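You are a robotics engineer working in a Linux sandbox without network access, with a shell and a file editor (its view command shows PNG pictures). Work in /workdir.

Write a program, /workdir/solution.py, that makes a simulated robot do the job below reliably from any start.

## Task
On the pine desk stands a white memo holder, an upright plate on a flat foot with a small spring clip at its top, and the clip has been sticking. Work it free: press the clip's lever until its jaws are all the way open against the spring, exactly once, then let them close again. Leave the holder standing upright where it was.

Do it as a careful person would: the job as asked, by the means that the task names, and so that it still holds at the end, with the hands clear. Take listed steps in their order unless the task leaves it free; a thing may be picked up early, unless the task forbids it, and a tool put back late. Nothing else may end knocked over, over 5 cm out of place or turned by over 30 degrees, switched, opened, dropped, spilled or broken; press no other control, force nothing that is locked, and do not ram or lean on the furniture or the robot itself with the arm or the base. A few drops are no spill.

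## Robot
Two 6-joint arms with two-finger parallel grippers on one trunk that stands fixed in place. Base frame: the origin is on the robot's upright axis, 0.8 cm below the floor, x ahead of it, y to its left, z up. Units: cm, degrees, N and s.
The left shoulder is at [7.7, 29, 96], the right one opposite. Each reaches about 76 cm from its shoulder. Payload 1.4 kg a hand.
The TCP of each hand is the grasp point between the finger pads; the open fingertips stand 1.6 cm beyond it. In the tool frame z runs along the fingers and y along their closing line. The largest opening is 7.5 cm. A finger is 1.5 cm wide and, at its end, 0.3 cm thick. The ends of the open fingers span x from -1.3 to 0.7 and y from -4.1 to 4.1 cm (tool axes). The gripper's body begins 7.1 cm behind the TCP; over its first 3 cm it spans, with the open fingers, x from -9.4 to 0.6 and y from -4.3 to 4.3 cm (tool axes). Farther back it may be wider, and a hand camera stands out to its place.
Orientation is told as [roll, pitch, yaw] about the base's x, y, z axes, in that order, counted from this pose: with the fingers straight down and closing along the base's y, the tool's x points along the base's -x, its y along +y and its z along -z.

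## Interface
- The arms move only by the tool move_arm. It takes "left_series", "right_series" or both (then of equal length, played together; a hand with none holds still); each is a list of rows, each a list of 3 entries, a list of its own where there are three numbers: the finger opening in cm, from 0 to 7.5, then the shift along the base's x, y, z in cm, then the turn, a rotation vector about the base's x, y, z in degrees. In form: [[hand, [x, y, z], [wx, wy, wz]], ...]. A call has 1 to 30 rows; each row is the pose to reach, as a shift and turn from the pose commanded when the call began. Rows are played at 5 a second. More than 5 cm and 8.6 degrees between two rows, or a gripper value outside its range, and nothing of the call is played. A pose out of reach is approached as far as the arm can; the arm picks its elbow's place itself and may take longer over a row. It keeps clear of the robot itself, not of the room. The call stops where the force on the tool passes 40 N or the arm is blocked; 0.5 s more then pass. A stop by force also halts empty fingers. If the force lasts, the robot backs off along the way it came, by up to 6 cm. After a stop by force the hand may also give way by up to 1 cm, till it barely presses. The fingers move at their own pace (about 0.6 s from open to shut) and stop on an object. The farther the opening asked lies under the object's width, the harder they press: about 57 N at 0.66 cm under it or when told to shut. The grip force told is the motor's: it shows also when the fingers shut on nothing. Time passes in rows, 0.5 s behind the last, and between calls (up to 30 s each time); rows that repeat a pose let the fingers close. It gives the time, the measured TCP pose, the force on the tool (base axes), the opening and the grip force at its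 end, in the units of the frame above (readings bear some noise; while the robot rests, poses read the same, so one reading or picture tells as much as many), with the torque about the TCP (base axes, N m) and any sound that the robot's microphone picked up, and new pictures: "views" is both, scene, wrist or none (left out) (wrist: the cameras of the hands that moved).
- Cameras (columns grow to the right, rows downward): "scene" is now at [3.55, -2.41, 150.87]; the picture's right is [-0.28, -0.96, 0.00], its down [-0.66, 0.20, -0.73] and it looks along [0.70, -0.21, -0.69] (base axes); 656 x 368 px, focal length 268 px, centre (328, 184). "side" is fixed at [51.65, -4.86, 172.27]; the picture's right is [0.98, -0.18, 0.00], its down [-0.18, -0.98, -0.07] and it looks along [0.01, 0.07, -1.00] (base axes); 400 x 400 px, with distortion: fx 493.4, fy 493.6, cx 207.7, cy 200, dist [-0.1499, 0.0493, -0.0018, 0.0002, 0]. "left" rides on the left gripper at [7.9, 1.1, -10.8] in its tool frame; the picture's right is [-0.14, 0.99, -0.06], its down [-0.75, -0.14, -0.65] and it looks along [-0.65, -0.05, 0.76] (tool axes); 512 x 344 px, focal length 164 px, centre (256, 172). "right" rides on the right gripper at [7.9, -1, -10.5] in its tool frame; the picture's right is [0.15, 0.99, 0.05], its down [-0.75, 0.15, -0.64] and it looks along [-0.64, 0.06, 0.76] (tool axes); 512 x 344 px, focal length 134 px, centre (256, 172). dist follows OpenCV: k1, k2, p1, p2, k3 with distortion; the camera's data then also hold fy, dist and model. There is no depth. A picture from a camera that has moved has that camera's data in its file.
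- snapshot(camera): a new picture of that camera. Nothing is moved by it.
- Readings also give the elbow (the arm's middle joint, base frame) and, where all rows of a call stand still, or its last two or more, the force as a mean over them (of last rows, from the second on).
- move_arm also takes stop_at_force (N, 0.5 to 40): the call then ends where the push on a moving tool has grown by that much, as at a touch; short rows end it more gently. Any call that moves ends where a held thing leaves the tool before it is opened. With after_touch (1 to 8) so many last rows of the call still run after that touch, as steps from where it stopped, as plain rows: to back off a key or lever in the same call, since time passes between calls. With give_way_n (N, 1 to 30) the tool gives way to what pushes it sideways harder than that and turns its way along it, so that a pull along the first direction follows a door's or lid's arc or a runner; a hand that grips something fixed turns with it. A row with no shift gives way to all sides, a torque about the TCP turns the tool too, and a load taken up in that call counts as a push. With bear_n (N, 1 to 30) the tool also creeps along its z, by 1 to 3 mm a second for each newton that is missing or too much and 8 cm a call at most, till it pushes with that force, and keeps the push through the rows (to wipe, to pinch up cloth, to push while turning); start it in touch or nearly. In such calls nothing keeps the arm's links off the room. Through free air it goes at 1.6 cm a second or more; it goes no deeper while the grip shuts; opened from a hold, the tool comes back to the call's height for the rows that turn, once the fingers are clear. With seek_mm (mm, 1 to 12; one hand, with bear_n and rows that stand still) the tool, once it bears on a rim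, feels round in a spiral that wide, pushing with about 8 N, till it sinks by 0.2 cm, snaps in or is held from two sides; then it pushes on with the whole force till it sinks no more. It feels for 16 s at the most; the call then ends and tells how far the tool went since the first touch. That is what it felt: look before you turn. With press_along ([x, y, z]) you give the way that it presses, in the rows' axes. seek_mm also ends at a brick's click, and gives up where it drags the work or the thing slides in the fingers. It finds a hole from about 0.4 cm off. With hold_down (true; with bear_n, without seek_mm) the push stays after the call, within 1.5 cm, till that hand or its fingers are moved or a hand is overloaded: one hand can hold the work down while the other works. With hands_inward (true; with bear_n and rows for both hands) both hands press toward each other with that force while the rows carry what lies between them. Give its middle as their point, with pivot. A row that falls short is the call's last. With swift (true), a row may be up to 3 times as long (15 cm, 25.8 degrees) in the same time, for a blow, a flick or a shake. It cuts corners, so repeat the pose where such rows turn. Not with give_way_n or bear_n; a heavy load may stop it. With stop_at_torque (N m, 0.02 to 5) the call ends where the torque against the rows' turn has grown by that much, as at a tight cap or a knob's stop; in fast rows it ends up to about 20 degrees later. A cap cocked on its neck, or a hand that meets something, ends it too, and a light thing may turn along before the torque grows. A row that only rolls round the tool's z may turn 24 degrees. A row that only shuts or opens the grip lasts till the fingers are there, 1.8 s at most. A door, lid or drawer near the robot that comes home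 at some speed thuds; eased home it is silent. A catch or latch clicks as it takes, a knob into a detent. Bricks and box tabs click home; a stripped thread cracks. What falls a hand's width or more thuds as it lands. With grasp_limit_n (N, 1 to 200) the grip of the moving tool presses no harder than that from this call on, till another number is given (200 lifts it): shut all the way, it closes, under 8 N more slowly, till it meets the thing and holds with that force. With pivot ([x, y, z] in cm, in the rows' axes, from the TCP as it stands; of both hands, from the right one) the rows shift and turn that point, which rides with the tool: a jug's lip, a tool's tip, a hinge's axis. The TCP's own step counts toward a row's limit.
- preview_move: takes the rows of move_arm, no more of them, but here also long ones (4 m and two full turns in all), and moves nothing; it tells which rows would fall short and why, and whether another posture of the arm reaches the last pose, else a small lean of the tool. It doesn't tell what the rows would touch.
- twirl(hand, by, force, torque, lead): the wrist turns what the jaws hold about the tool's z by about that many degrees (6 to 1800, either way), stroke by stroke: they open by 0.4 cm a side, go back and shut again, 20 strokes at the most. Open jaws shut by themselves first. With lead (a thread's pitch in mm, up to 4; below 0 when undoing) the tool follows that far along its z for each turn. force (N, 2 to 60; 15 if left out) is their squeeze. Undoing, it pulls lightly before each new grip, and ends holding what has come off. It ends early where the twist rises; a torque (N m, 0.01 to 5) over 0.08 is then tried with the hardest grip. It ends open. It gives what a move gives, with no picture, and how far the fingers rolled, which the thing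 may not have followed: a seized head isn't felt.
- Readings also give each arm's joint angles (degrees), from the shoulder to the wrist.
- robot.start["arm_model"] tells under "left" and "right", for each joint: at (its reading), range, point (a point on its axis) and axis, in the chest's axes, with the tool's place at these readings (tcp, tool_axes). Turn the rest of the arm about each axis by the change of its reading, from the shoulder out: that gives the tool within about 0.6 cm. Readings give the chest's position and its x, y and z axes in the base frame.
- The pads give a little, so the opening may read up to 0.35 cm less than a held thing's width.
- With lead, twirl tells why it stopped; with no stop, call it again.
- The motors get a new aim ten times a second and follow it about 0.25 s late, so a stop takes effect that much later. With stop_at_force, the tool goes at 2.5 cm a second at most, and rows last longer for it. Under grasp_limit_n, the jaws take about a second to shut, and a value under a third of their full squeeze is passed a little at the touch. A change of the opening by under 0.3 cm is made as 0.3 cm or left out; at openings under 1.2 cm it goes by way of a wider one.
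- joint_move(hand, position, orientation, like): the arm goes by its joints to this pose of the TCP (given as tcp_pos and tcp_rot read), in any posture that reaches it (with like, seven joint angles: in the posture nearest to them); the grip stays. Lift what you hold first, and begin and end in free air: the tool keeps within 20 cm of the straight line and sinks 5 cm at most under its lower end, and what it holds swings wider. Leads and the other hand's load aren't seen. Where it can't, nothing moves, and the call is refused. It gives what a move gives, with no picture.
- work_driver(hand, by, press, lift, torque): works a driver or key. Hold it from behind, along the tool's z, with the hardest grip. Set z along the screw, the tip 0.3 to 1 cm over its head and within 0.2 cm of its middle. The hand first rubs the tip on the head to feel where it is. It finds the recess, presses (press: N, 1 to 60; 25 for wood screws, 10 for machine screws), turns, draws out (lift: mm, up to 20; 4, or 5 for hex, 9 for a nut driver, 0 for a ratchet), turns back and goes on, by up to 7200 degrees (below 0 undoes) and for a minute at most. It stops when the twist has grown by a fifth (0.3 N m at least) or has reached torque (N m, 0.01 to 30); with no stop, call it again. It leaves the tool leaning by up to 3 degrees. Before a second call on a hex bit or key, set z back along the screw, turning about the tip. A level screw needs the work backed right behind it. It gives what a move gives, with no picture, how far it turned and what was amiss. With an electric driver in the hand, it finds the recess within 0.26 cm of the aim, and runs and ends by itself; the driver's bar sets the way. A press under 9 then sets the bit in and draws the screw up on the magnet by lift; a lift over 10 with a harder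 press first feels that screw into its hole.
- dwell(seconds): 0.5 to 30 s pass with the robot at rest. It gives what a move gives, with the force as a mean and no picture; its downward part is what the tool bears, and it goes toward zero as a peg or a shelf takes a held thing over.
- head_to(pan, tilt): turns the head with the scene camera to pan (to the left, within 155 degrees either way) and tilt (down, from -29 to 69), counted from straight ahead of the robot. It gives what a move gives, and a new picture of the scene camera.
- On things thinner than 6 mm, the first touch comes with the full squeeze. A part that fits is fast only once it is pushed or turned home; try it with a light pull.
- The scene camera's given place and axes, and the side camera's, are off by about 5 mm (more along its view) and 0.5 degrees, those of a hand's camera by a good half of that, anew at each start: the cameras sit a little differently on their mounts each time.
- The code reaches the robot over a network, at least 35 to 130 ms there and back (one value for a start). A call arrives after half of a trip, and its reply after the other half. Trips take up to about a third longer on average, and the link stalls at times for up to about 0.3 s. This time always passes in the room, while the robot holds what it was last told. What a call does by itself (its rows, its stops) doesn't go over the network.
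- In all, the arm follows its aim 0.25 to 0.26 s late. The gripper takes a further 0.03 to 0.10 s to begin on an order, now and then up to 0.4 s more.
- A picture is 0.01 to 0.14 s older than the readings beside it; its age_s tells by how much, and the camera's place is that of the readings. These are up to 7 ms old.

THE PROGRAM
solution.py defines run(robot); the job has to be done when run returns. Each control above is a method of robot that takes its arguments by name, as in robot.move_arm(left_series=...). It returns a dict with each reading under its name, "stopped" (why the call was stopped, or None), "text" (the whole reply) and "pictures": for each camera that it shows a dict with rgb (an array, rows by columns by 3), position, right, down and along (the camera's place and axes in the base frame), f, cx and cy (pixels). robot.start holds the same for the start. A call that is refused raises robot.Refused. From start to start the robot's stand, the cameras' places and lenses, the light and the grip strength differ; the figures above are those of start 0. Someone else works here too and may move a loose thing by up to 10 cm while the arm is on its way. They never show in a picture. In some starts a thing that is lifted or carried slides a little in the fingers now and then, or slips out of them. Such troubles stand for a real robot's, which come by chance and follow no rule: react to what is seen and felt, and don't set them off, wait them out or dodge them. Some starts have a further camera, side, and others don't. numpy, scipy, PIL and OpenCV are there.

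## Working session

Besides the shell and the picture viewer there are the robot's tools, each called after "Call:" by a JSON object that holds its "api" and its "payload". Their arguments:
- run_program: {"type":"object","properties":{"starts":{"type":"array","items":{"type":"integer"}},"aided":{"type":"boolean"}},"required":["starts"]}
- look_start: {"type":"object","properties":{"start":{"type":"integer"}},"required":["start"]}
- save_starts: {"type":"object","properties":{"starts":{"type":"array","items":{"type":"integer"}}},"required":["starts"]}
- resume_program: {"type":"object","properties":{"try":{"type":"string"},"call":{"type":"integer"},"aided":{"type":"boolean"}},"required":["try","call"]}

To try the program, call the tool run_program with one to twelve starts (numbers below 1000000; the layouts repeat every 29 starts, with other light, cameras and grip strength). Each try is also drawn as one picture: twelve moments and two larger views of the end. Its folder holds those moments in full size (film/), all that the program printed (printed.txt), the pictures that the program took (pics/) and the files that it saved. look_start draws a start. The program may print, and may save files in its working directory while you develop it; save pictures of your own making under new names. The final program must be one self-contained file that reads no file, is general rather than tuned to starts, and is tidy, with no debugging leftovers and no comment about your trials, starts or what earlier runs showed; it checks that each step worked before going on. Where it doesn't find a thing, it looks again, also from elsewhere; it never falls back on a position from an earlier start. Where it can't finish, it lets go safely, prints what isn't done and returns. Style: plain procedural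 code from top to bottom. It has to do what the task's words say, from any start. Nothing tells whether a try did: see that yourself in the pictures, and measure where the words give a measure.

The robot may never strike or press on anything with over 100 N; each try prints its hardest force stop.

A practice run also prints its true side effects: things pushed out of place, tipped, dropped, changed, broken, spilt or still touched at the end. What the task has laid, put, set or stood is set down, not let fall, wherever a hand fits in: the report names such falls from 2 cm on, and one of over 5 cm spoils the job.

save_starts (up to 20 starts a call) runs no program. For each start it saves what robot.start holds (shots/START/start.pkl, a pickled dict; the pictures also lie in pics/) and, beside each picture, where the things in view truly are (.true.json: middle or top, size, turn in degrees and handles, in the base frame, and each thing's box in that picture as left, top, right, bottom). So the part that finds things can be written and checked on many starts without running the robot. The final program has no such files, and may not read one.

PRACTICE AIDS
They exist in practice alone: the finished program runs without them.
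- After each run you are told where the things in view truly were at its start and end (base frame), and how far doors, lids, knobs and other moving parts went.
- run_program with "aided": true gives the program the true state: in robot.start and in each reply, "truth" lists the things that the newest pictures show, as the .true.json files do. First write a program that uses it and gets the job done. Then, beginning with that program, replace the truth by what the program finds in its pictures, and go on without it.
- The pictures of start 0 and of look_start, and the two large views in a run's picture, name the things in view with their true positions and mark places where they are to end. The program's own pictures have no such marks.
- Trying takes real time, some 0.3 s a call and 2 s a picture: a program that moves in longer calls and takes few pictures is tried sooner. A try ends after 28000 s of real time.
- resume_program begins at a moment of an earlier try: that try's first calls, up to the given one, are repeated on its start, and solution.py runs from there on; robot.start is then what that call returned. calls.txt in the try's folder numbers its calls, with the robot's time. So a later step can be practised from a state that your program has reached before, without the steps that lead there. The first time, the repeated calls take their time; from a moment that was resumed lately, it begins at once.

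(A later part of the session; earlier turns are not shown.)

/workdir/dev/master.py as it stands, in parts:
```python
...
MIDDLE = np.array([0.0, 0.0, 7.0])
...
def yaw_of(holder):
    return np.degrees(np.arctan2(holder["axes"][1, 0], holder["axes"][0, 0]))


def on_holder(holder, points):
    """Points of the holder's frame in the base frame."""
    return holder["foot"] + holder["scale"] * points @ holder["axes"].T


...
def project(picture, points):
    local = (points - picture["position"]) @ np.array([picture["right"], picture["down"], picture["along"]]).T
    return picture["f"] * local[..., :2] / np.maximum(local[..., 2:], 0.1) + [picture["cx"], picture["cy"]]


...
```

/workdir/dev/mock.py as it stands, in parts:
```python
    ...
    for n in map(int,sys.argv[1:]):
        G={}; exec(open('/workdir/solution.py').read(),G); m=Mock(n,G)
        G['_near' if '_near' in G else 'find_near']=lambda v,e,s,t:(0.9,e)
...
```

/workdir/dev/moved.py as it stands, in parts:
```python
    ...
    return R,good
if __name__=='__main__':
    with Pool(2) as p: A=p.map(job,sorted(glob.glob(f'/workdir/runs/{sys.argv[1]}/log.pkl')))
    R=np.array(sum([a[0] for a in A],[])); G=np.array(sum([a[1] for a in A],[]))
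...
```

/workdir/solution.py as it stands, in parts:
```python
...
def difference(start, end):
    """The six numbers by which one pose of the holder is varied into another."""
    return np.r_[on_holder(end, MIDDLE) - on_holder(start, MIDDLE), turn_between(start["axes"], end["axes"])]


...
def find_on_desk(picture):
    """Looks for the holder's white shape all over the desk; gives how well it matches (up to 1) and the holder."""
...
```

Call:
{"api": "run_program", "payload": {"starts": [377031,406266,435383,464965,493618,523204,552495,581848,610968,640144]}}

```text
start 377031: the program ran to its end; ended at 113 s after 74 calls; force stops 0; side effects: none; picture: runs/030_start377031/film.png
truly, at the start (base frame, cm): memo holder jaw middle [66.3, 1.3, 89.1], turned to -0.0 degrees (shut 0.0, open 25.0); memo holder middle [67.1, 1.7, 82.0], turned -60.0 degrees; blue phone stand back rest middle [57.9, -30.2, 79.7], turned to 27.0 degrees (shut 10.0, open 84.0)
truly, at the end (base frame, cm): memo holder jaw middle [66.1, 0.7, 89.1], turned to -0.0 degrees (shut 0.0, open 25.0); blue phone stand back rest middle [57.9, -30.2, 79.7], turned to 27.0 degrees (shut 10.0, open 84.0); mouse middle [47.1, -41.4, 77.0], turned -148.0 degrees; mouse left button middle [49.6, -43.2, 78.0], slid to -0.0 (shut 0.0, open 0.2); mouse right button middle [47.7, -44.4, 78.0], slid to -0.0 (shut 0.0, open 0.2); mouse pad middle [47.0, -40.4, 75.1], turned -173.0 degrees; blue phone stand middle [58.0, -30.3, 75.6], turned -109.0 degrees; answering machine page key middle [64.4, -36.9, 78.4], slid to -0.0 (shut 0.0, open 0.2); answering machine erase key middle [66.5, -35.4, 78.4], slid to -0.0 (shut 0.0, open 0.2); address book middle [36.9, -53.5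, 75.6], turned -129.0 degrees; answering machine play key middle [68.6, -33.9, 78.4], slid to -0.0 (shut 0.0, open 0.2); cordless phone middle [70.1, -40.4, 83.9], turned -144.0 degrees; keyboard number pad three key middle [68.9, -25.5, 76.9], slid to -0.0 (shut 0.0, open 0.3); pine desk right first drawer middle [38.5, -37.6, 63.9], slid to 0.0 (shut 0.0, open 40.0); keyboard number pad six key middle [70.3, -26.8, 76.9], slid to -0.0 (shut 0.0, open 0.3); keyboard number pad two key middle [70.2, -24.1, 76.9], slid to -0.0 (shut 0.0, open 0.3)
truly, parts that move: memo holder jaw turns from 0 (shut) to 25 (open) degrees: -0 at the start, -0 to 25 on the way, -0 at the end; blue phone stand back rest turns from 10 (shut) to 84 (open) degrees: 27 at the start, 27 to 27 on the way, 27 at the end; mouse left button slides from 0 (shut) to 2 (open) mm: -0 at the start, -0 to -0 on the way, -0 at the end; mouse right button slides from 0 (shut) to 2 (open) mm: -0 at the start, -0 to -0 on the way, -0 at the end; answering machine page key slides from 0 (shut) to 2 (open) mm: -0 at the start, -0 to -0 on the way, -0 at the end; answering machine erase key slides from 0 (shut) to 2 (open) mm: -0 at the start, -0 to -0 on the way, -0 at the end; answering machine play key slides from 0 (shut) to 2 (open) mm: -0 at the start, -0 to -0 on the way, -0 at the end; pine desk right first drawer slides from 0 (shut) to 400 (open) mm: 0 at the start, 0 to 0 on the way, 0 at the end
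Done.

start 406266: the program ran to its end; ended at 160 s after 97 calls; force stops 0; side effects: none; picture: runs/030_start406266/film.png
truly, at the start (base frame, cm): memo holder jaw middle [68.7, -3.9, 88.7], turned to -0.0 degrees (shut 0.0, open 25.0); blue phone stand back rest middle [59.5, -32.7, 80.3], turned to 27.0 degrees (shut 10.0, open 84.0); blue phone stand middle [59.5, -32.7, 76.3], turned -134.0 degrees; mouse middle [52.1, -45.0, 77.7], turned -111.0 degrees; mouse pad middle [51.4, -44.2, 75.8], turned -136.0 degrees; pine desk right first drawer middle [39.8, -40.1, 64.5], slid to 0.0 (shut 0.0, open 40.0); mouse left button middle [55.1, -44.9, 78.6], slid to -0.0 (shut 0.0, open 0.2)
truly, at the end (base frame, cm): memo holder jaw middle [69.0, -3.0, 88.7], turned to -0.0 degrees (shut 0.0, open 25.0); blue phone stand back rest middle [59.5, -32.7, 80.3], turned to 27.0 degrees (shut 10.0, open 84.0); mouse middle [52.1, -45.0, 77.7], turned -111.0 degrees; blue phone stand middle [59.5, -32.7, 76.3], turned -134.0 degrees; mouse left button middle [55.1, -44.9, 78.6], slid to -0.0 (shut 0.0, open 0.2); mouse pad middle [51.4, -44.2, 75.8], turned -136.0 degrees; mouse right button middle [54.3, -47.0, 78.6], slid to -0.0 (shut 0.0, open 0.2); answering machine page key middle [65.6, -40.2, 79.1], slid to -0.0 (shut 0.0, open 0.2); cordless phone end key middle [69.7, -43.6, 86.4], slid to -0.0 (shut 0.0, open 0.1); address book middle [37.7, -55.9, 76.2], turned -131.0 degrees; answering machine erase key middle [67.8, -38.8, 79.1], slid to -0.0 (shut 0.0, open 0.2); pine desk right first drawer middle [39.8, -40.1, 64.5], slid to 0.0 (shut 0.0, open 40.0); keyboard number pad three key middle [70.5, -28.9, 77.6], slid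 to -0.0 (shut 0.0, open 0.3); answering machine play key middle [70.0, -37.3, 79.1], slid to -0.0 (shut 0.0, open 0.2); cordless phone middle [71.3, -43.9, 84.6], turned -146.0 degrees; keyboard number pad two key middle [71.9, -27.6, 77.6], slid to -0.0 (shut 0.0, open 0.3)
truly, parts that move: memo holder jaw turns from 0 (shut) to 25 (open) degrees: -0 at the start, -0 to 25 on the way, -0 at the end; blue phone stand back rest turns from 10 (shut) to 84 (open) degrees: 27 at the start, 27 to 27 on the way, 27 at the end; pine desk right first drawer slides from 0 (shut) to 400 (open) mm: 0 at the start, 0 to 0 on the way, 0 at the end; mouse left button slides from 0 (shut) to 2 (open) mm: -0 at the start, -0 to -0 on the way, -0 at the end; mouse right button slides from 0 (shut) to 2 (open) mm: -0 at the start, -0 to -0 on the way, -0 at the end; answering machine page key slides from 0 (shut) to 2 (open) mm: -0 at the start, -0 to -0 on the way, -0 at the end; answering machine erase key slides from 0 (shut) to 2 (open) mm: -0 at the start, -0 to -0 on the way, -0 at the end; keyboard number pad three key slides from 0 (shut) to 3 (open) mm: -0 at the start, -0 to -0 on the way, -0 at the end
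Done.

start 435383: the program ran to its end; ended at 118 s after 78 calls; force stops 0; side effects: none; picture: runs/030_start435383/film.png
truly, at the start (base frame, cm): memo holder jaw middle [68.4, 5.8, 89.5], turned to -0.0 degrees (shut 0.0, open 25.0); memo holder middle [69.2, 6.2, 82.2], turned -64.0 degrees
truly, at the end (base frame, cm): memo holder jaw middle [68.2, 5.3, 89.5], turned to -0.0 degrees (shut 0.0, open 25.0); mouse left button middle [54.7, -36.1, 78.0], slid to -0.0 (shut 0.0, open 0.2); mouse middle [52.5, -38.3, 77.1], turned -67.0 degrees; mouse right button middle [55.5, -38.2, 78.0], slid to -0.0 (shut 0.0, open 0.2); mouse pad middle [51.4, -38.2, 75.2], turned -92.0 degrees; blue phone stand back rest middle [62.4, -26.5, 79.9], turned to 27.0 degrees (shut 10.0, open 84.0); blue phone stand middle [62.5, -26.5, 75.7], turned -121.0 degrees; address book middle [41.5, -50.8, 75.5], turned -128.0 degrees; answering machine page key middle [68.5, -33.5, 78.5], slid to -0.0 (shut 0.0, open 0.2); pine desk right first drawer middle [42.7, -34.9, 63.9], slid to 0.0 (shut 0.0, open 40.0); cordless phone end key middle [72.8, -36.7, 85.8], slid to -0.0 (shut 0.0, open 0.1); answering machine erase key middle [70.6, -32.0, 78.5], slid to -0.0 (shut 0.0, open 0.2); cordless phone call key middle [74.6, -35.4, 85.8], slid to -0.0 (shut 0.0, open 0.1); cordless phone middle [74.4, -36.9, 84.0], turned -143.0 degrees; answering machine play key middle [72.7, -30.4, 78.5], slid to -0.0 (shut 0.0, open 0.2); memo pad middle [51.3, -58.2, 77.8], turned -139.0 degrees
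truly, parts that move: memo holder jaw turns from 0 (shut) to 25 (open) degrees: -0 at the start, -0 to 25 on the way, -0 at the end; mouse left button slides from 0 (shut) to 2 (open) mm: -0 at the start, -0 to -0 on the way, -0 at the end; mouse right button slides from 0 (shut) to 2 (open) mm: -0 at the start, -0 to -0 on the way, -0 at the end; blue phone stand back rest turns from 10 (shut) to 84 (open) degrees: 27 at the start, 27 to 27 on the way, 27 at the end; pine desk right first drawer slides from 0 (shut) to 400 (open) mm: 0 at the start, 0 to 0 on the way, 0 at the end; answering machine page key slides from 0 (shut) to 2 (open) mm: -0 at the start, -0 to -0 on the way, -0 at the end; cordless phone end key slides from 0 (shut) to 1 (open) mm: -0 at the start, -0 to -0 on the way, -0 at the end; answering machine erase key slides from 0 (shut) to 2 (open) mm: -0 at the start, -0 to -0 on the way, -0 at the end
Done.

start 464965: the program ran to its end; ended at 118 s after 80 calls; force stops 0; side effects: none; picture: runs/030_start464965/film.png
truly, at the start (base frame, cm): memo holder jaw middle [67.6, 14.0, 89.6], turned to -0.0 degrees (shut 0.0, open 25.0); memo holder middle [67.9, 14.9, 82.1], turned -19.0 degrees; blue phone stand back rest middle [61.6, -15.6, 79.5], turned to 27.0 degrees (shut 10.0, open 84.0); blue phone stand middle [61.6, -15.6, 75.4], turned -95.0 degrees; pine desk right first drawer middle [43.7, -25.8, 63.6], slid to 0.0 (shut 0.0, open 40.0)
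truly, at the end (base frame, cm): memo holder jaw middle [67.9, 14.3, 89.6], turned to -0.0 degrees (shut 0.0, open 25.0); address book middle [43.4, -41.8, 75.3], turned -125.0 degrees; mouse middle [57.2, -31.1, 76.8], turned -118.0 degrees; mouse right button middle [59.2, -33.4, 77.7], slid to -0.0 (shut 0.0, open 0.2); mouse pad middle [56.6, -30.3, 74.9], turned -143.0 degrees; mouse left button middle [60.2, -31.5, 77.7], slid to -0.0 (shut 0.0, open 0.2); blue phone stand back rest middle [61.6, -15.6, 79.5], turned to 27.0 degrees (shut 10.0, open 84.0); memo pad middle [53.6, -48.6, 77.3], turned -136.0 degrees; blue phone stand middle [61.6, -15.6, 75.4], turned -95.0 degrees; postcard box middle [53.6, -48.3, 75.8], turned -126.0 degrees; memo holder middle [68.2, 15.2, 82.1], turned -18.0 degrees; pine desk right first drawer middle [43.7, -25.8, 63.6], slid to 0.0 (shut 0.0, open 40.0); cordless phone end key middle [73.8, -25.8, 85.5], slid to -0.0 (shut 0.0, open 0.1); answering machine page key middle [69.3, -22.9, 78.2], slid to -0.0 (shut 0.0, open 0.2); ballpoint pen middle [62.9, -50.2, 81.9], turned -130.0 degrees; ballpoint pen middle [61.9, -51.5, 81.9], turned -130.0 degrees
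truly, parts that move: memo holder jaw turns from 0 (shut) to 25 (open) degrees: -0 at the start, -0 to 25 on the way, -0 at the end; blue phone stand back rest turns from 10 (shut) to 84 (open) degrees: 27 at the start, 27 to 27 on the way, 27 at the end; pine desk right first drawer slides from 0 (shut) to 400 (open) mm: 0 at the start, 0 to 0 on the way, 0 at the end; mouse right button slides from 0 (shut) to 2 (open) mm: -0 at the start, -0 to -0 on the way, -0 at the end; mouse left button slides from 0 (shut) to 2 (open) mm: -0 at the start, -0 to -0 on the way, -0 at the end; cordless phone end key slides from 0 (shut) to 1 (open) mm: -0 at the start, -0 to -0 on the way, -0 at the end; answering machine page key slides from 0 (shut) to 2 (open) mm: -0 at the start, -0 to -0 on the way, -0 at the end; keyboard right key slides from 0 (shut) to 3 (open) mm: -0 at the start, -0 to -0 on the way, -0 at the end
Done.

start 493618: the program ran to its end; ended at 117 s after 77 calls; force stops 0; side effects: none; picture: runs/030_start493618/film.png
truly, at the start (base frame, cm): memo holder jaw middle [68.6, 3.1, 89.3], turned to -0.0 degrees (shut 0.0, open 25.0); blue phone stand back rest middle [57.4, -27.4, 79.8], turned to 27.0 degrees (shut 10.0, open 84.0); mouse middle [46.8, -38.1, 77.1], turned -105.0 degrees; mouse pad middle [46.1, -37.5, 75.2], turned -130.0 degrees
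truly, at the end (base frame, cm): memo holder jaw middle [68.6, 2.7, 89.3], turned to -0.0 degrees (shut 0.0, open 25.0); mouse left button middle [49.8, -37.7, 78.1], slid to -0.0 (shut 0.0, open 0.2); mouse middle [46.8, -38.1, 77.1], turned -105.0 degrees; blue phone stand back rest middle [57.4, -27.4, 79.8], turned to 27.0 degrees (shut 10.0, open 84.0); mouse right button middle [49.2, -39.9, 78.1], slid to -0.0 (shut 0.0, open 0.2); mouse pad middle [46.1, -37.5, 75.2], turned -130.0 degrees; blue phone stand middle [57.4, -27.4, 75.7], turned -154.0 degrees; address book middle [34.4, -49.7, 75.6], turned -136.0 degrees; answering machine page key middle [63.5, -36.2, 78.5], slid to -0.0 (shut 0.0, open 0.2); answering machine erase key middle [65.8, -35.0, 78.5], slid to -0.0 (shut 0.0, open 0.2); cordless phone middle [68.8, -40.4, 84.0], turned -151.0 degrees; answering machine play key middle [68.0, -33.7, 78.5], slid to -0.0 (shut 0.0, open 0.2); pine desk right first drawer middle [37.7, -34.0, 63.9], slid to 0.0 (shut 0.0, open 40.0); keyboard number pad three key middle [69.2, -25.3, 77.0], slid to -0.0 (shut 0.0, open 0.3); answering machine middle [67.5, -38.1, 78.0], turned -151.0 degrees; puzzle pad middle [64.8, -50.6, 83.2], turned -156.0 degrees
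truly, parts that move: memo holder jaw turns from 0 (shut) to 25 (open) degrees: -0 at the start, -0 to 25 on the way, -0 at the end; blue phone stand back rest turns from 10 (shut) to 84 (open) degrees: 27 at the start, 27 to 27 on the way, 27 at the end; mouse left button slides from 0 (shut) to 2 (open) mm: -0 at the start, -0 to -0 on the way, -0 at the end; mouse right button slides from 0 (shut) to 2 (open) mm: -0 at the start, -0 to -0 on the way, -0 at the end; answering machine page key slides from 0 (shut) to 2 (open) mm: -0 at the start, -0 to -0 on the way, -0 at the end; answering machine erase key slides from 0 (shut) to 2 (open) mm: -0 at the start, -0 to -0 on the way, -0 at the end; answering machine play key slides from 0 (shut) to 2 (open) mm: -0 at the start, -0 to -0 on the way, -0 at the end; pine desk right first drawer slides from 0 (shut) to 400 (open) mm: 0 at the start, 0 to 0 on the way, 0 at the end
Done.

start 523204: the program ran to its end; ended at 116 s after 76 calls; force stops 0; side effects: none; picture: runs/030_start523204/film.png
truly, at the start (base frame, cm): memo holder jaw middle [63.7, 10.6, 89.2], turned to -0.0 degrees (shut 0.0, open 25.0); mouse left button middle [50.2, -28.1, 77.3], slid to -0.0 (shut 0.0, open 0.2); memo holder middle [64.7, 10.7, 81.7], turned -83.0 degrees; mouse middle [48.5, -30.6, 76.4], turned -56.0 degrees; mouse right button middle [51.5, -29.9, 77.3], slid to -0.0 (shut 0.0, open 0.2); mouse pad middle [47.6, -30.7, 74.5], turned -81.0 degrees; blue phone stand back rest middle [61.0, -21.1, 79.2], turned to 27.0 degrees (shut 10.0, open 84.0)
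truly, at the end (base frame, cm): memo holder jaw middle [64.1, 10.4, 89.2], turned to -0.0 degrees (shut 0.0, open 25.0); mouse left button middle [50.2, -28.1, 77.3], slid to -0.0 (shut 0.0, open 0.2); mouse middle [48.5, -30.6, 76.4], turned -56.0 degrees; mouse right button middle [51.5, -29.9, 77.3], slid to -0.0 (shut 0.0, open 0.2); mouse pad middle [47.6, -30.7, 74.5], turned -81.0 degrees; blue phone stand back rest middle [61.0, -21.1, 79.2], turned to 27.0 degrees (shut 10.0, open 84.0); address book middle [39.9, -46.9, 74.9], turned -126.0 degrees; blue phone stand middle [61.0, -21.1, 75.0], turned -120.0 degrees; cordless phone end key middle [70.6, -31.7, 85.1], slid to -0.0 (shut 0.0, open 0.1); answering machine page key middle [66.2, -28.7, 77.8], slid to -0.0 (shut 0.0, open 0.2); memo holder middle [65.1, 10.5, 81.7], turned -79.0 degrees; cordless phone call key middle [72.3, -30.3, 85.1], slid to -0.0 (shut 0.0, open 0.1); answering machine erase key middle [68.3, -27.0, 77.8], slid to -0.0 (shut 0.0, open 0.2); memo pad middle [49.9, -54.0, 77.0], turned -137.0 degrees; pine desk right first drawer middle [40.5, -30.9, 63.2], slid to 0.0 (shut 0.0, open 40.0); cordless phone middle [72.2, -31.9, 83.3], turned -141.0 degrees
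truly, parts that move: memo holder jaw turns from 0 (shut) to 25 (open) degrees: -0 at the start, -0 to 25 on the way, -0 at the end; mouse left button slides from 0 (shut) to 2 (open) mm: -0 at the start, -0 to -0 on the way, -0 at the end; mouse right button slides from 0 (shut) to 2 (open) mm: -0 at the start, -0 to -0 on the way, -0 at the end; blue phone stand back rest turns from 10 (shut) to 84 (open) degrees: 27 at the start, 27 to 27 on the way, 27 at the end; cordless phone end key slides from 0 (shut) to 1 (open) mm: -0 at the start, -0 to -0 on the way, -0 at the end; answering machine page key slides from 0 (shut) to 2 (open) mm: -0 at the start, -0 to -0 on the way, -0 at the end; cordless phone call key slides from 0 (shut) to 1 (open) mm: -0 at the start, -0 to -0 on the way, -0 at the end; answering machine erase key slides from 0 (shut) to 2 (open) mm: -0 at the start, -0 to -0 on the way, -0 at the end
Done.

start 552495: the program ran to its end; ended at 118 s after 78 calls; force stops 0; side effects: none; picture: runs/030_start552495/film.png
truly, at the start (base frame, cm): memo holder jaw middle [68.8, -9.4, 89.7], turned to -0.0 degrees (shut 0.0, open 25.0); blue phone stand back rest middle [57.7, -37.2, 80.0], turned to 27.0 degrees (shut 10.0, open 84.0); mouse middle [46.0, -47.6, 77.2], turned -152.0 degrees; mouse pad middle [45.9, -46.6, 75.3], turned -177.0 degrees; blue phone stand middle [57.7, -37.2, 75.7], turned -131.0 degrees; mouse right button middle [46.3, -50.6, 78.1], slid to -0.0 (shut 0.0, open 0.2); mouse left button middle [48.3, -49.6, 78.1], slid to -0.0 (shut 0.0, open 0.2)
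truly, at the end (base frame, cm): memo holder jaw middle [68.4, -10.0, 89.7], turned to -0.0 degrees (shut 0.0, open 25.0); blue phone stand back rest middle [57.7, -37.2, 80.0], turned to 27.0 degrees (shut 10.0, open 84.0); mouse middle [46.0, -47.6, 77.2], turned -152.0 degrees; mouse pad middle [45.9, -46.6, 75.3], turned -177.0 degrees; blue phone stand middle [57.7, -37.2, 75.7], turned -131.0 degrees; mouse left button middle [48.3, -49.6, 78.1], slid to -0.0 (shut 0.0, open 0.2); mouse right button middle [46.3, -50.6, 78.1], slid to -0.0 (shut 0.0, open 0.2); answering machine page key middle [62.6, -46.4, 78.6], slid to -0.0 (shut 0.0, open 0.2); keyboard number pad three key middle [68.1, -35.1, 77.1], slid to -0.0 (shut 0.0, open 0.3); answering machine erase key middle [64.9, -45.1, 78.6], slid to -0.0 (shut 0.0, open 0.2); cordless phone end key middle [66.4, -50.1, 85.9], slid to -0.0 (shut 0.0, open 0.1); keyboard number pad zero key middle [69.8, -31.2, 77.1], slid to -0.0 (shut 0.0, open 0.3); keyboard number pad two key middle [69.5, -33.8, 77.1], slid to -0.0 (shut 0.0, open 0.3); memo holder middle [69.3, -9.6, 82.3], turned -68.0 degrees; cordless phone three key middle [66.1, -50.3, 83.9], slid to -0.0 (shut 0.0, open 0.1); answering machine play key middle [67.1, -43.9, 78.6], slid to -0.0 (shut 0.0, open 0.2)
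truly, parts that move: memo holder jaw turns from 0 (shut) to 25 (open) degrees: -0 at the start, -0 to 25 on the way, -0 at the end; blue phone stand back rest turns from 10 (shut) to 84 (open) degrees: 27 at the start, 27 to 27 on the way, 27 at the end; mouse right button slides from 0 (shut) to 2 (open) mm: -0 at the start, -0 to -0 on the way, -0 at the end; mouse left button slides from 0 (shut) to 2 (open) mm: -0 at the start, -0 to -0 on the way, -0 at the end; answering machine page key slides from 0 (shut) to 2 (open) mm: -0 at the start, -0 to -0 on the way, -0 at the end; keyboard number pad three key slides from 0 (shut) to 3 (open) mm: -0 at the start, -0 to -0 on the way, -0 at the end; answering machine erase key slides from 0 (shut) to 2 (open) mm: -0 at the start, -0 to -0 on the way, -0 at the end; keyboard number pad zero key slides from 0 (shut) to 3 (open) mm: -0 at the start, -0 to -0 on the way, -0 at the end
Done.

start 581848: the program ran to its end; ended at 144 s after 96 calls; force stops 0; side effects: none; picture: runs/030_start581848/film.png
truly, at the start (base frame, cm): memo holder jaw middle [70.8, -3.3, 88.6], turned to -0.0 degrees (shut 0.0, open 25.0); blue phone stand back rest middle [60.7, -32.3, 80.0], turned to 27.0 degrees (shut 10.0, open 84.0); blue phone stand middle [60.7, -32.3, 75.6], turned -117.0 degrees; pine desk right first drawer middle [41.1, -39.5, 63.9], slid to 0.0 (shut 0.0, open 40.0); mouse left button middle [57.4, -43.7, 78.0], slid to -0.0 (shut 0.0, open 0.2)
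truly, at the end (base frame, cm): memo holder jaw middle [70.4, -3.7, 88.6], turned to -0.0 degrees (shut 0.0, open 25.0); blue phone stand back rest middle [60.7, -32.3, 80.0], turned to 27.0 degrees (shut 10.0, open 84.0); mouse left button middle [57.4, -43.7, 78.0], slid to -0.0 (shut 0.0, open 0.2); blue phone stand middle [60.7, -32.3, 75.6], turned -117.0 degrees; mouse middle [55.4, -46.0, 77.0], turned -63.0 degrees; mouse right button middle [58.4, -45.7, 78.0], slid to -0.0 (shut 0.0, open 0.2); mouse pad middle [54.4, -46.0, 75.1], turned -88.0 degrees; address book middle [38.1, -55.2, 75.6], turned -134.0 degrees; answering machine page key middle [66.9, -41.1, 78.4], slid to -0.0 (shut 0.0, open 0.2); pine desk right first drawer middle [41.1, -39.5, 63.9], slid to 0.0 (shut 0.0, open 40.0); cordless phone end key middle [70.8, -44.7, 85.7], slid to -0.0 (shut 0.0, open 0.1); answering machine erase key middle [69.2, -39.8, 78.4], slid to -0.0 (shut 0.0, open 0.2); cordless phone call key middle [72.7, -43.6, 85.7], slid to -0.0 (shut 0.0, open 0.1); answering machine play key middle [71.4, -38.4, 78.4], slid to -0.0 (shut 0.0, open 0.2); keyboard number pad three key middle [72.4, -30.1, 76.9], slid to -0.0 (shut 0.0, open 0.3); cordless phone middle [72.3, -45.1, 83.9], turned -149.0 degrees
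truly, parts that move: memo holder jaw turns from 0 (shut) to 25 (open) degrees: -0 at the start, -0 to 25 on the way, -0 at the end; blue phone stand back rest turns from 10 (shut) to 84 (open) degrees: 27 at the start, 27 to 27 on the way, 27 at the end; pine desk right first drawer slides from 0 (shut) to 400 (open) mm: 0 at the start, 0 to 0 on the way, 0 at the end; mouse left button slides from 0 (shut) to 2 (open) mm: -0 at the start, -0 to -0 on the way, -0 at the end; mouse right button slides from 0 (shut) to 2 (open) mm: -0 at the start, -0 to -0 on the way, -0 at the end; answering machine page key slides from 0 (shut) to 2 (open) mm: -0 at the start, -0 to -0 on the way, -0 at the end; cordless phone end key slides from 0 (shut) to 1 (open) mm: -0 at the start, -0 to -0 on the way, -0 at the end; answering machine erase key slides from 0 (shut) to 2 (open) mm: -0 at the start, -0 to -0 on the way, -0 at the end
Done.

start 610968: the program ran to its end; ended at 131 s after 79 calls; force stops 0; side effects: none; picture: runs/030_start610968/film.png
truly, at the start (base frame, cm): memo holder jaw middle [69.9, -9.1, 88.7], turned to -0.0 degrees (shut 0.0, open 25.0); blue phone stand back rest middle [58.2, -38.4, 80.0], turned to 27.0 degrees (shut 10.0, open 84.0); mouse middle [45.7, -48.1, 77.3], turned -135.0 degrees; mouse pad middle [45.3, -47.2, 75.4], turned -160.0 degrees
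truly, at the end (base frame, cm): memo holder jaw middle [70.0, -8.9, 88.7], turned to -0.0 degrees (shut 0.0, open 25.0); blue phone stand back rest middle [58.2, -38.4, 80.0], turned to 27.0 degrees (shut 10.0, open 84.0); mouse middle [45.7, -48.1, 77.3], turned -135.0 degrees; mouse pad middle [45.3, -47.2, 75.4], turned -160.0 degrees; mouse left button middle [48.5, -49.3, 78.2], slid to -0.0 (shut 0.0, open 0.2); blue phone stand middle [58.3, -38.5, 75.9], turned -143.0 degrees; mouse right button middle [46.9, -50.9, 78.2], slid to -0.0 (shut 0.0, open 0.2); answering machine page key middle [63.1, -46.1, 78.7], slid to -0.0 (shut 0.0, open 0.2); answering machine erase key middle [65.4, -44.8, 78.7], slid to -0.0 (shut 0.0, open 0.2); keyboard number pad three key middle [68.9, -35.2, 77.2], slid to -0.0 (shut 0.0, open 0.3); cordless phone end key middle [66.9, -49.8, 86.0], slid to -0.0 (shut 0.0, open 0.1); keyboard number pad zero key middle [70.6, -31.3, 77.2], slid to -0.0 (shut 0.0, open 0.3); cordless phone three key middle [66.6, -49.9, 84.0], slid to -0.0 (shut 0.0, open 0.1); answering machine play key middle [67.6, -43.6, 78.7], slid to -0.0 (shut 0.0, open 0.2); keyboard number pad two key middle [70.3, -34.0, 77.2], slid to -0.0 (shut 0.0, open 0.3); cordless phone call key middle [68.8, -48.7, 86.0], slid to -0.0 (shut 0.0, open 0.1)
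truly, parts that move: memo holder jaw turns from 0 (shut) to 25 (open) degrees: -0 at the start, -0 to 25 on the way, -0 at the end; blue phone stand back rest turns from 10 (shut) to 84 (open) degrees: 27 at the start, 27 to 27 on the way, 27 at the end; mouse left button slides from 0 (shut) to 2 (open) mm: -0 at the start, -0 to -0 on the way, -0 at the end; mouse right button slides from 0 (shut) to 2 (open) mm: -0 at the start, -0 to -0 on the way, -0 at the end; answering machine page key slides from 0 (shut) to 2 (open) mm: -0 at the start, -0 to -0 on the way, -0 at the end; answering machine erase key slides from 0 (shut) to 2 (open) mm: -0 at the start, -0 to -0 on the way, -0 at the end; cordless phone end key slides from 0 (shut) to 1 (open) mm: -0 at the start, -0 to -0 on the way, -0 at the end; keyboard number pad three key slides from 0 (shut) to 3 (open) mm: -0 at the start, -0 to -0 on the way, -0 at the end
Done.

start 640144: the program ran to its end; ended at 130 s after 77 calls; force stops 0; side effects: none; picture: runs/030_start640144/film.png
truly, at the start (base frame, cm): memo holder jaw middle [72.1, -2.4, 88.9], turned to -0.0 degrees (shut 0.0, open 25.0); blue phone stand back rest middle [60.4, -31.0, 79.8], turned to 27.0 degrees (shut 10.0, open 84.0); blue phone stand middle [60.4, -31.0, 75.7], turned 168.0 degrees
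truly, at the end (base frame, cm): memo holder jaw middle [71.9, -2.3, 88.9], turned to -0.0 degrees (shut 0.0, open 25.0); blue phone stand back rest middle [60.4, -31.0, 79.8], turned to 27.0 degrees (shut 10.0, open 84.0); blue phone stand middle [60.4, -31.0, 75.7], turned 168.0 degrees; mouse left button middle [59.2, -45.6, 78.1], slid to -0.0 (shut 0.0, open 0.2); mouse middle [56.8, -47.5, 77.2], turned -74.0 degrees; mouse pad middle [55.9, -47.3, 75.3], turned -99.0 degrees; mouse right button middle [59.8, -47.8, 78.1], slid to -0.0 (shut 0.0, open 0.2); address book middle [37.6, -54.9, 75.7], turned -134.0 degrees; answering machine page key middle [66.3, -40.6, 78.6], slid to -0.0 (shut 0.0, open 0.2); cordless phone end key middle [70.2, -44.2, 85.9], slid to -0.0 (shut 0.0, open 0.1); answering machine erase key middle [68.5, -39.2, 78.6], slid to -0.0 (shut 0.0, open 0.2); pine desk right first drawer middle [40.5, -39.1, 64.0], slid to 0.0 (shut 0.0, open 40.0); answering machine play key middle [70.8, -37.9, 78.6], slid to -0.0 (shut 0.0, open 0.2); cordless phone middle [71.7, -44.6, 84.1], turned -149.0 degrees; keyboard number pad three key middle [71.7, -29.5, 77.1], slid to -0.0 (shut 0.0, open 0.3); keyboard number pad two key middle [73.2, -28.3, 77.1], slid to -0.0 (shut 0.0, open 0.3)
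truly, parts that move: memo holder jaw turns from 0 (shut) to 25 (open) degrees: -0 at the start, -0 to 25 on the way, -0 at the end; blue phone stand back rest turns from 10 (shut) to 84 (open) degrees: 27 at the start, 27 to 27 on the way, 27 at the end; mouse left button slides from 0 (shut) to 2 (open) mm: -0 at the start, -0 to -0 on the way, -0 at the end; mouse right button slides from 0 (shut) to 2 (open) mm: -0 at the start, -0 to -0 on the way, -0 at the end; answering machine page key slides from 0 (shut) to 2 (open) mm: -0 at the start, -0 to -0 on the way, -0 at the end; pine desk right first drawer slides from 0 (shut) to 400 (open) mm: 0 at the start, 0 to 0 on the way, 0 at the end; answering machine erase key slides from 0 (shut) to 2 (open) mm: -0 at the start, -0 to -0 on the way, -0 at the end; answering machine play key slides from 0 (shut) to 2 (open) mm: -0 at the start, -0 to -0 on the way, -0 at the end
Done.
```

```bash
cd /workdir/dev && cp ../solution.py solution_v030.py && cat > verify.py <<'E'
import sys,glob,json,re
from multiprocessing import Pool
exec(open('/workdir/solution.py').read())
def load(f):
    j=json.load(open(f[:-4]+'.json')); j={k:(np.array(v,float) if isinstance(v,list) else v) for k,v in j.items()}; j['rgb']=cv2.imread(f)[...,::-1].copy(); return j
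def job(d):
    cv2.setNumThreads(1)
    S=sorted(glob.glob(d+'/pics/*_scene.png'))[1:]; F=[(int(f.split('/')[-1][:3]),)+find_on_desk(load(f)) for f in S]
    a=max([x for x in F if x[0]<12],key=lambda x:x[1]); b=F[-1]
    c=''.join(l.split()[-1][0] for l in open(d+'/calls.txt') if l.strip())
    # a press is: slack move, then (move, snapshot) per force step, previews from the sixth step on
    presses=re.findall(r'm(?:ms){5}(?:pms)+p?',c); rest=re.sub(r'm(?:ms){5}(?:pms)+p?','#',c)
    return f"{d.split('start')[-1]:>7} match {a[1]:.2f}/{b[1]:.2f} shift,turn {difference(a[2],b[2]).round(1)[[0,1,5]]} full presses {len(presses)} other previews {rest.count('p')}"
if __name__=='__main__':
    with Pool(2) as p: print('\n'.join(p.map(job,sorted(glob.glob(f'/workdir/runs/{sys.argv[1]}')))))
E
python verify.py '030_*'; python verify.py '026_*'
```

```text
 377031 match 0.97/0.97 shift,turn [-0.2 -0.6 -1.2] full presses 1 other previews 0
 406266 match 0.94/0.94 shift,turn [0.3 0.8 0.9] full presses 1 other previews 0
 435383 match 0.98/0.98 shift,turn [-0.1 -0.5 -0.2] full presses 1 other previews 0
 464965 match 0.98/0.98 shift,turn [0.3 0.3 1. ] full presses 1 other previews 0
 493618 match 0.98/0.98 shift,turn [ 0.  -0.4 -0.3] full presses 1 other previews 0
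 523204 match 0.96/0.96 shift,turn [ 0.3 -0.1  3.4] full presses 1 other previews 0
 552495 match 0.93/0.93 shift,turn [-0.5 -0.6  0.2] full presses 1 other previews 0
 581848 match 0.94/0.95 shift,turn [-0.4 -0.4 -0.6] full presses 1 other previews 0
 610968 match 0.99/0.98 shift,turn [ 0.1  0.2 -0.6] full presses 1 other previews 0
 640144 match 0.90/0.92 shift,turn [-0.2  0.1 -0.4] full presses 1 other previews 0
 116229 match 0.99/0.99 shift,turn [-0.5 -0.9 -1. ] full presses 1 other previews 0
 145319 match 0.98/0.98 shift,turn [ 0.  -0.  -0.8] full presses 1 other previews 0
 174380 match 0.93/0.92 shift,turn [-0.1 -0.2  1.7] full presses 1 other previews 0
 203568 match 0.96/0.95 shift,turn [-0.6 -0.   0.1] full presses 1 other previews 0
 232632 match 0.97/0.97 shift,turn [-0.3  0.2 -1.1] full presses 1 other previews 0
 261842 match 0.94/0.94 shift,turn [0.2 0.8 2.9] full presses 1 other previews 0
  29012 match 0.97/0.98 shift,turn [  0.2   0.1 -20.2] full presses 1 other previews 0
 291077 match 0.92/0.92 shift,turn [0.4 0.9 0.5] full presses 1 other previews 0
  58053 match 0.95/0.95 shift,turn [-0.7 -0.2 15.4] full presses 1 other previews 0
  87101 match 0.92/0.93 shift,turn [-0.9  0.1  5.6] full presses 1 other previews 0
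```

```bash
cd /workdir/dev && ls ../runs/026_start29012/pics/*.png | sed 's/.*\///' | head -12 | tr '\n' ' '; cat > /tmp/crop.py <<'E'
import sys; sys.path.insert(0,'/workdir/dev')
from verify import *
T=[]
for d in ('026_start29012','026_start58053'):
    S=sorted(glob.glob(f'/workdir/runs/{d}/pics/*_scene.png'))[1:]
    for f in (S[0],S[-1]):
        p=load(f); m,h=find_on_desk(p); print(d,h['foot'].round(1),round(yaw_of(h)),round(h['scale'],3))
        x,y=np.round(project(p,on_holder(h,MIDDLE))).astype(int); T.append(cv2.resize(p['rgb'][y-35:y+35,x-35:x+35,::-1],None,fx=3,fy=3,interpolation=cv2.INTER_CUBIC))
cv2.imwrite('/workdir/pics/ends.png',np.hstack(T))
E
python /tmp/crop.py
```

```text
000_left.png 000_right.png 000_scene.png 000_side.png 002_scene.png 004_right.png 007_right.png 011_right.png 013_right.png 014_right.png 017_right.png 021_right.png 026_start29012 [69.9  2.7 75.2] -92 0.93
026_start29012 [70.1  2.8 75.2] -112 0.926
026_start58053 [71.   6.7 75.2] -86 1.015
026_start58053 [70.3  6.5 75.2] -71 1.009
```

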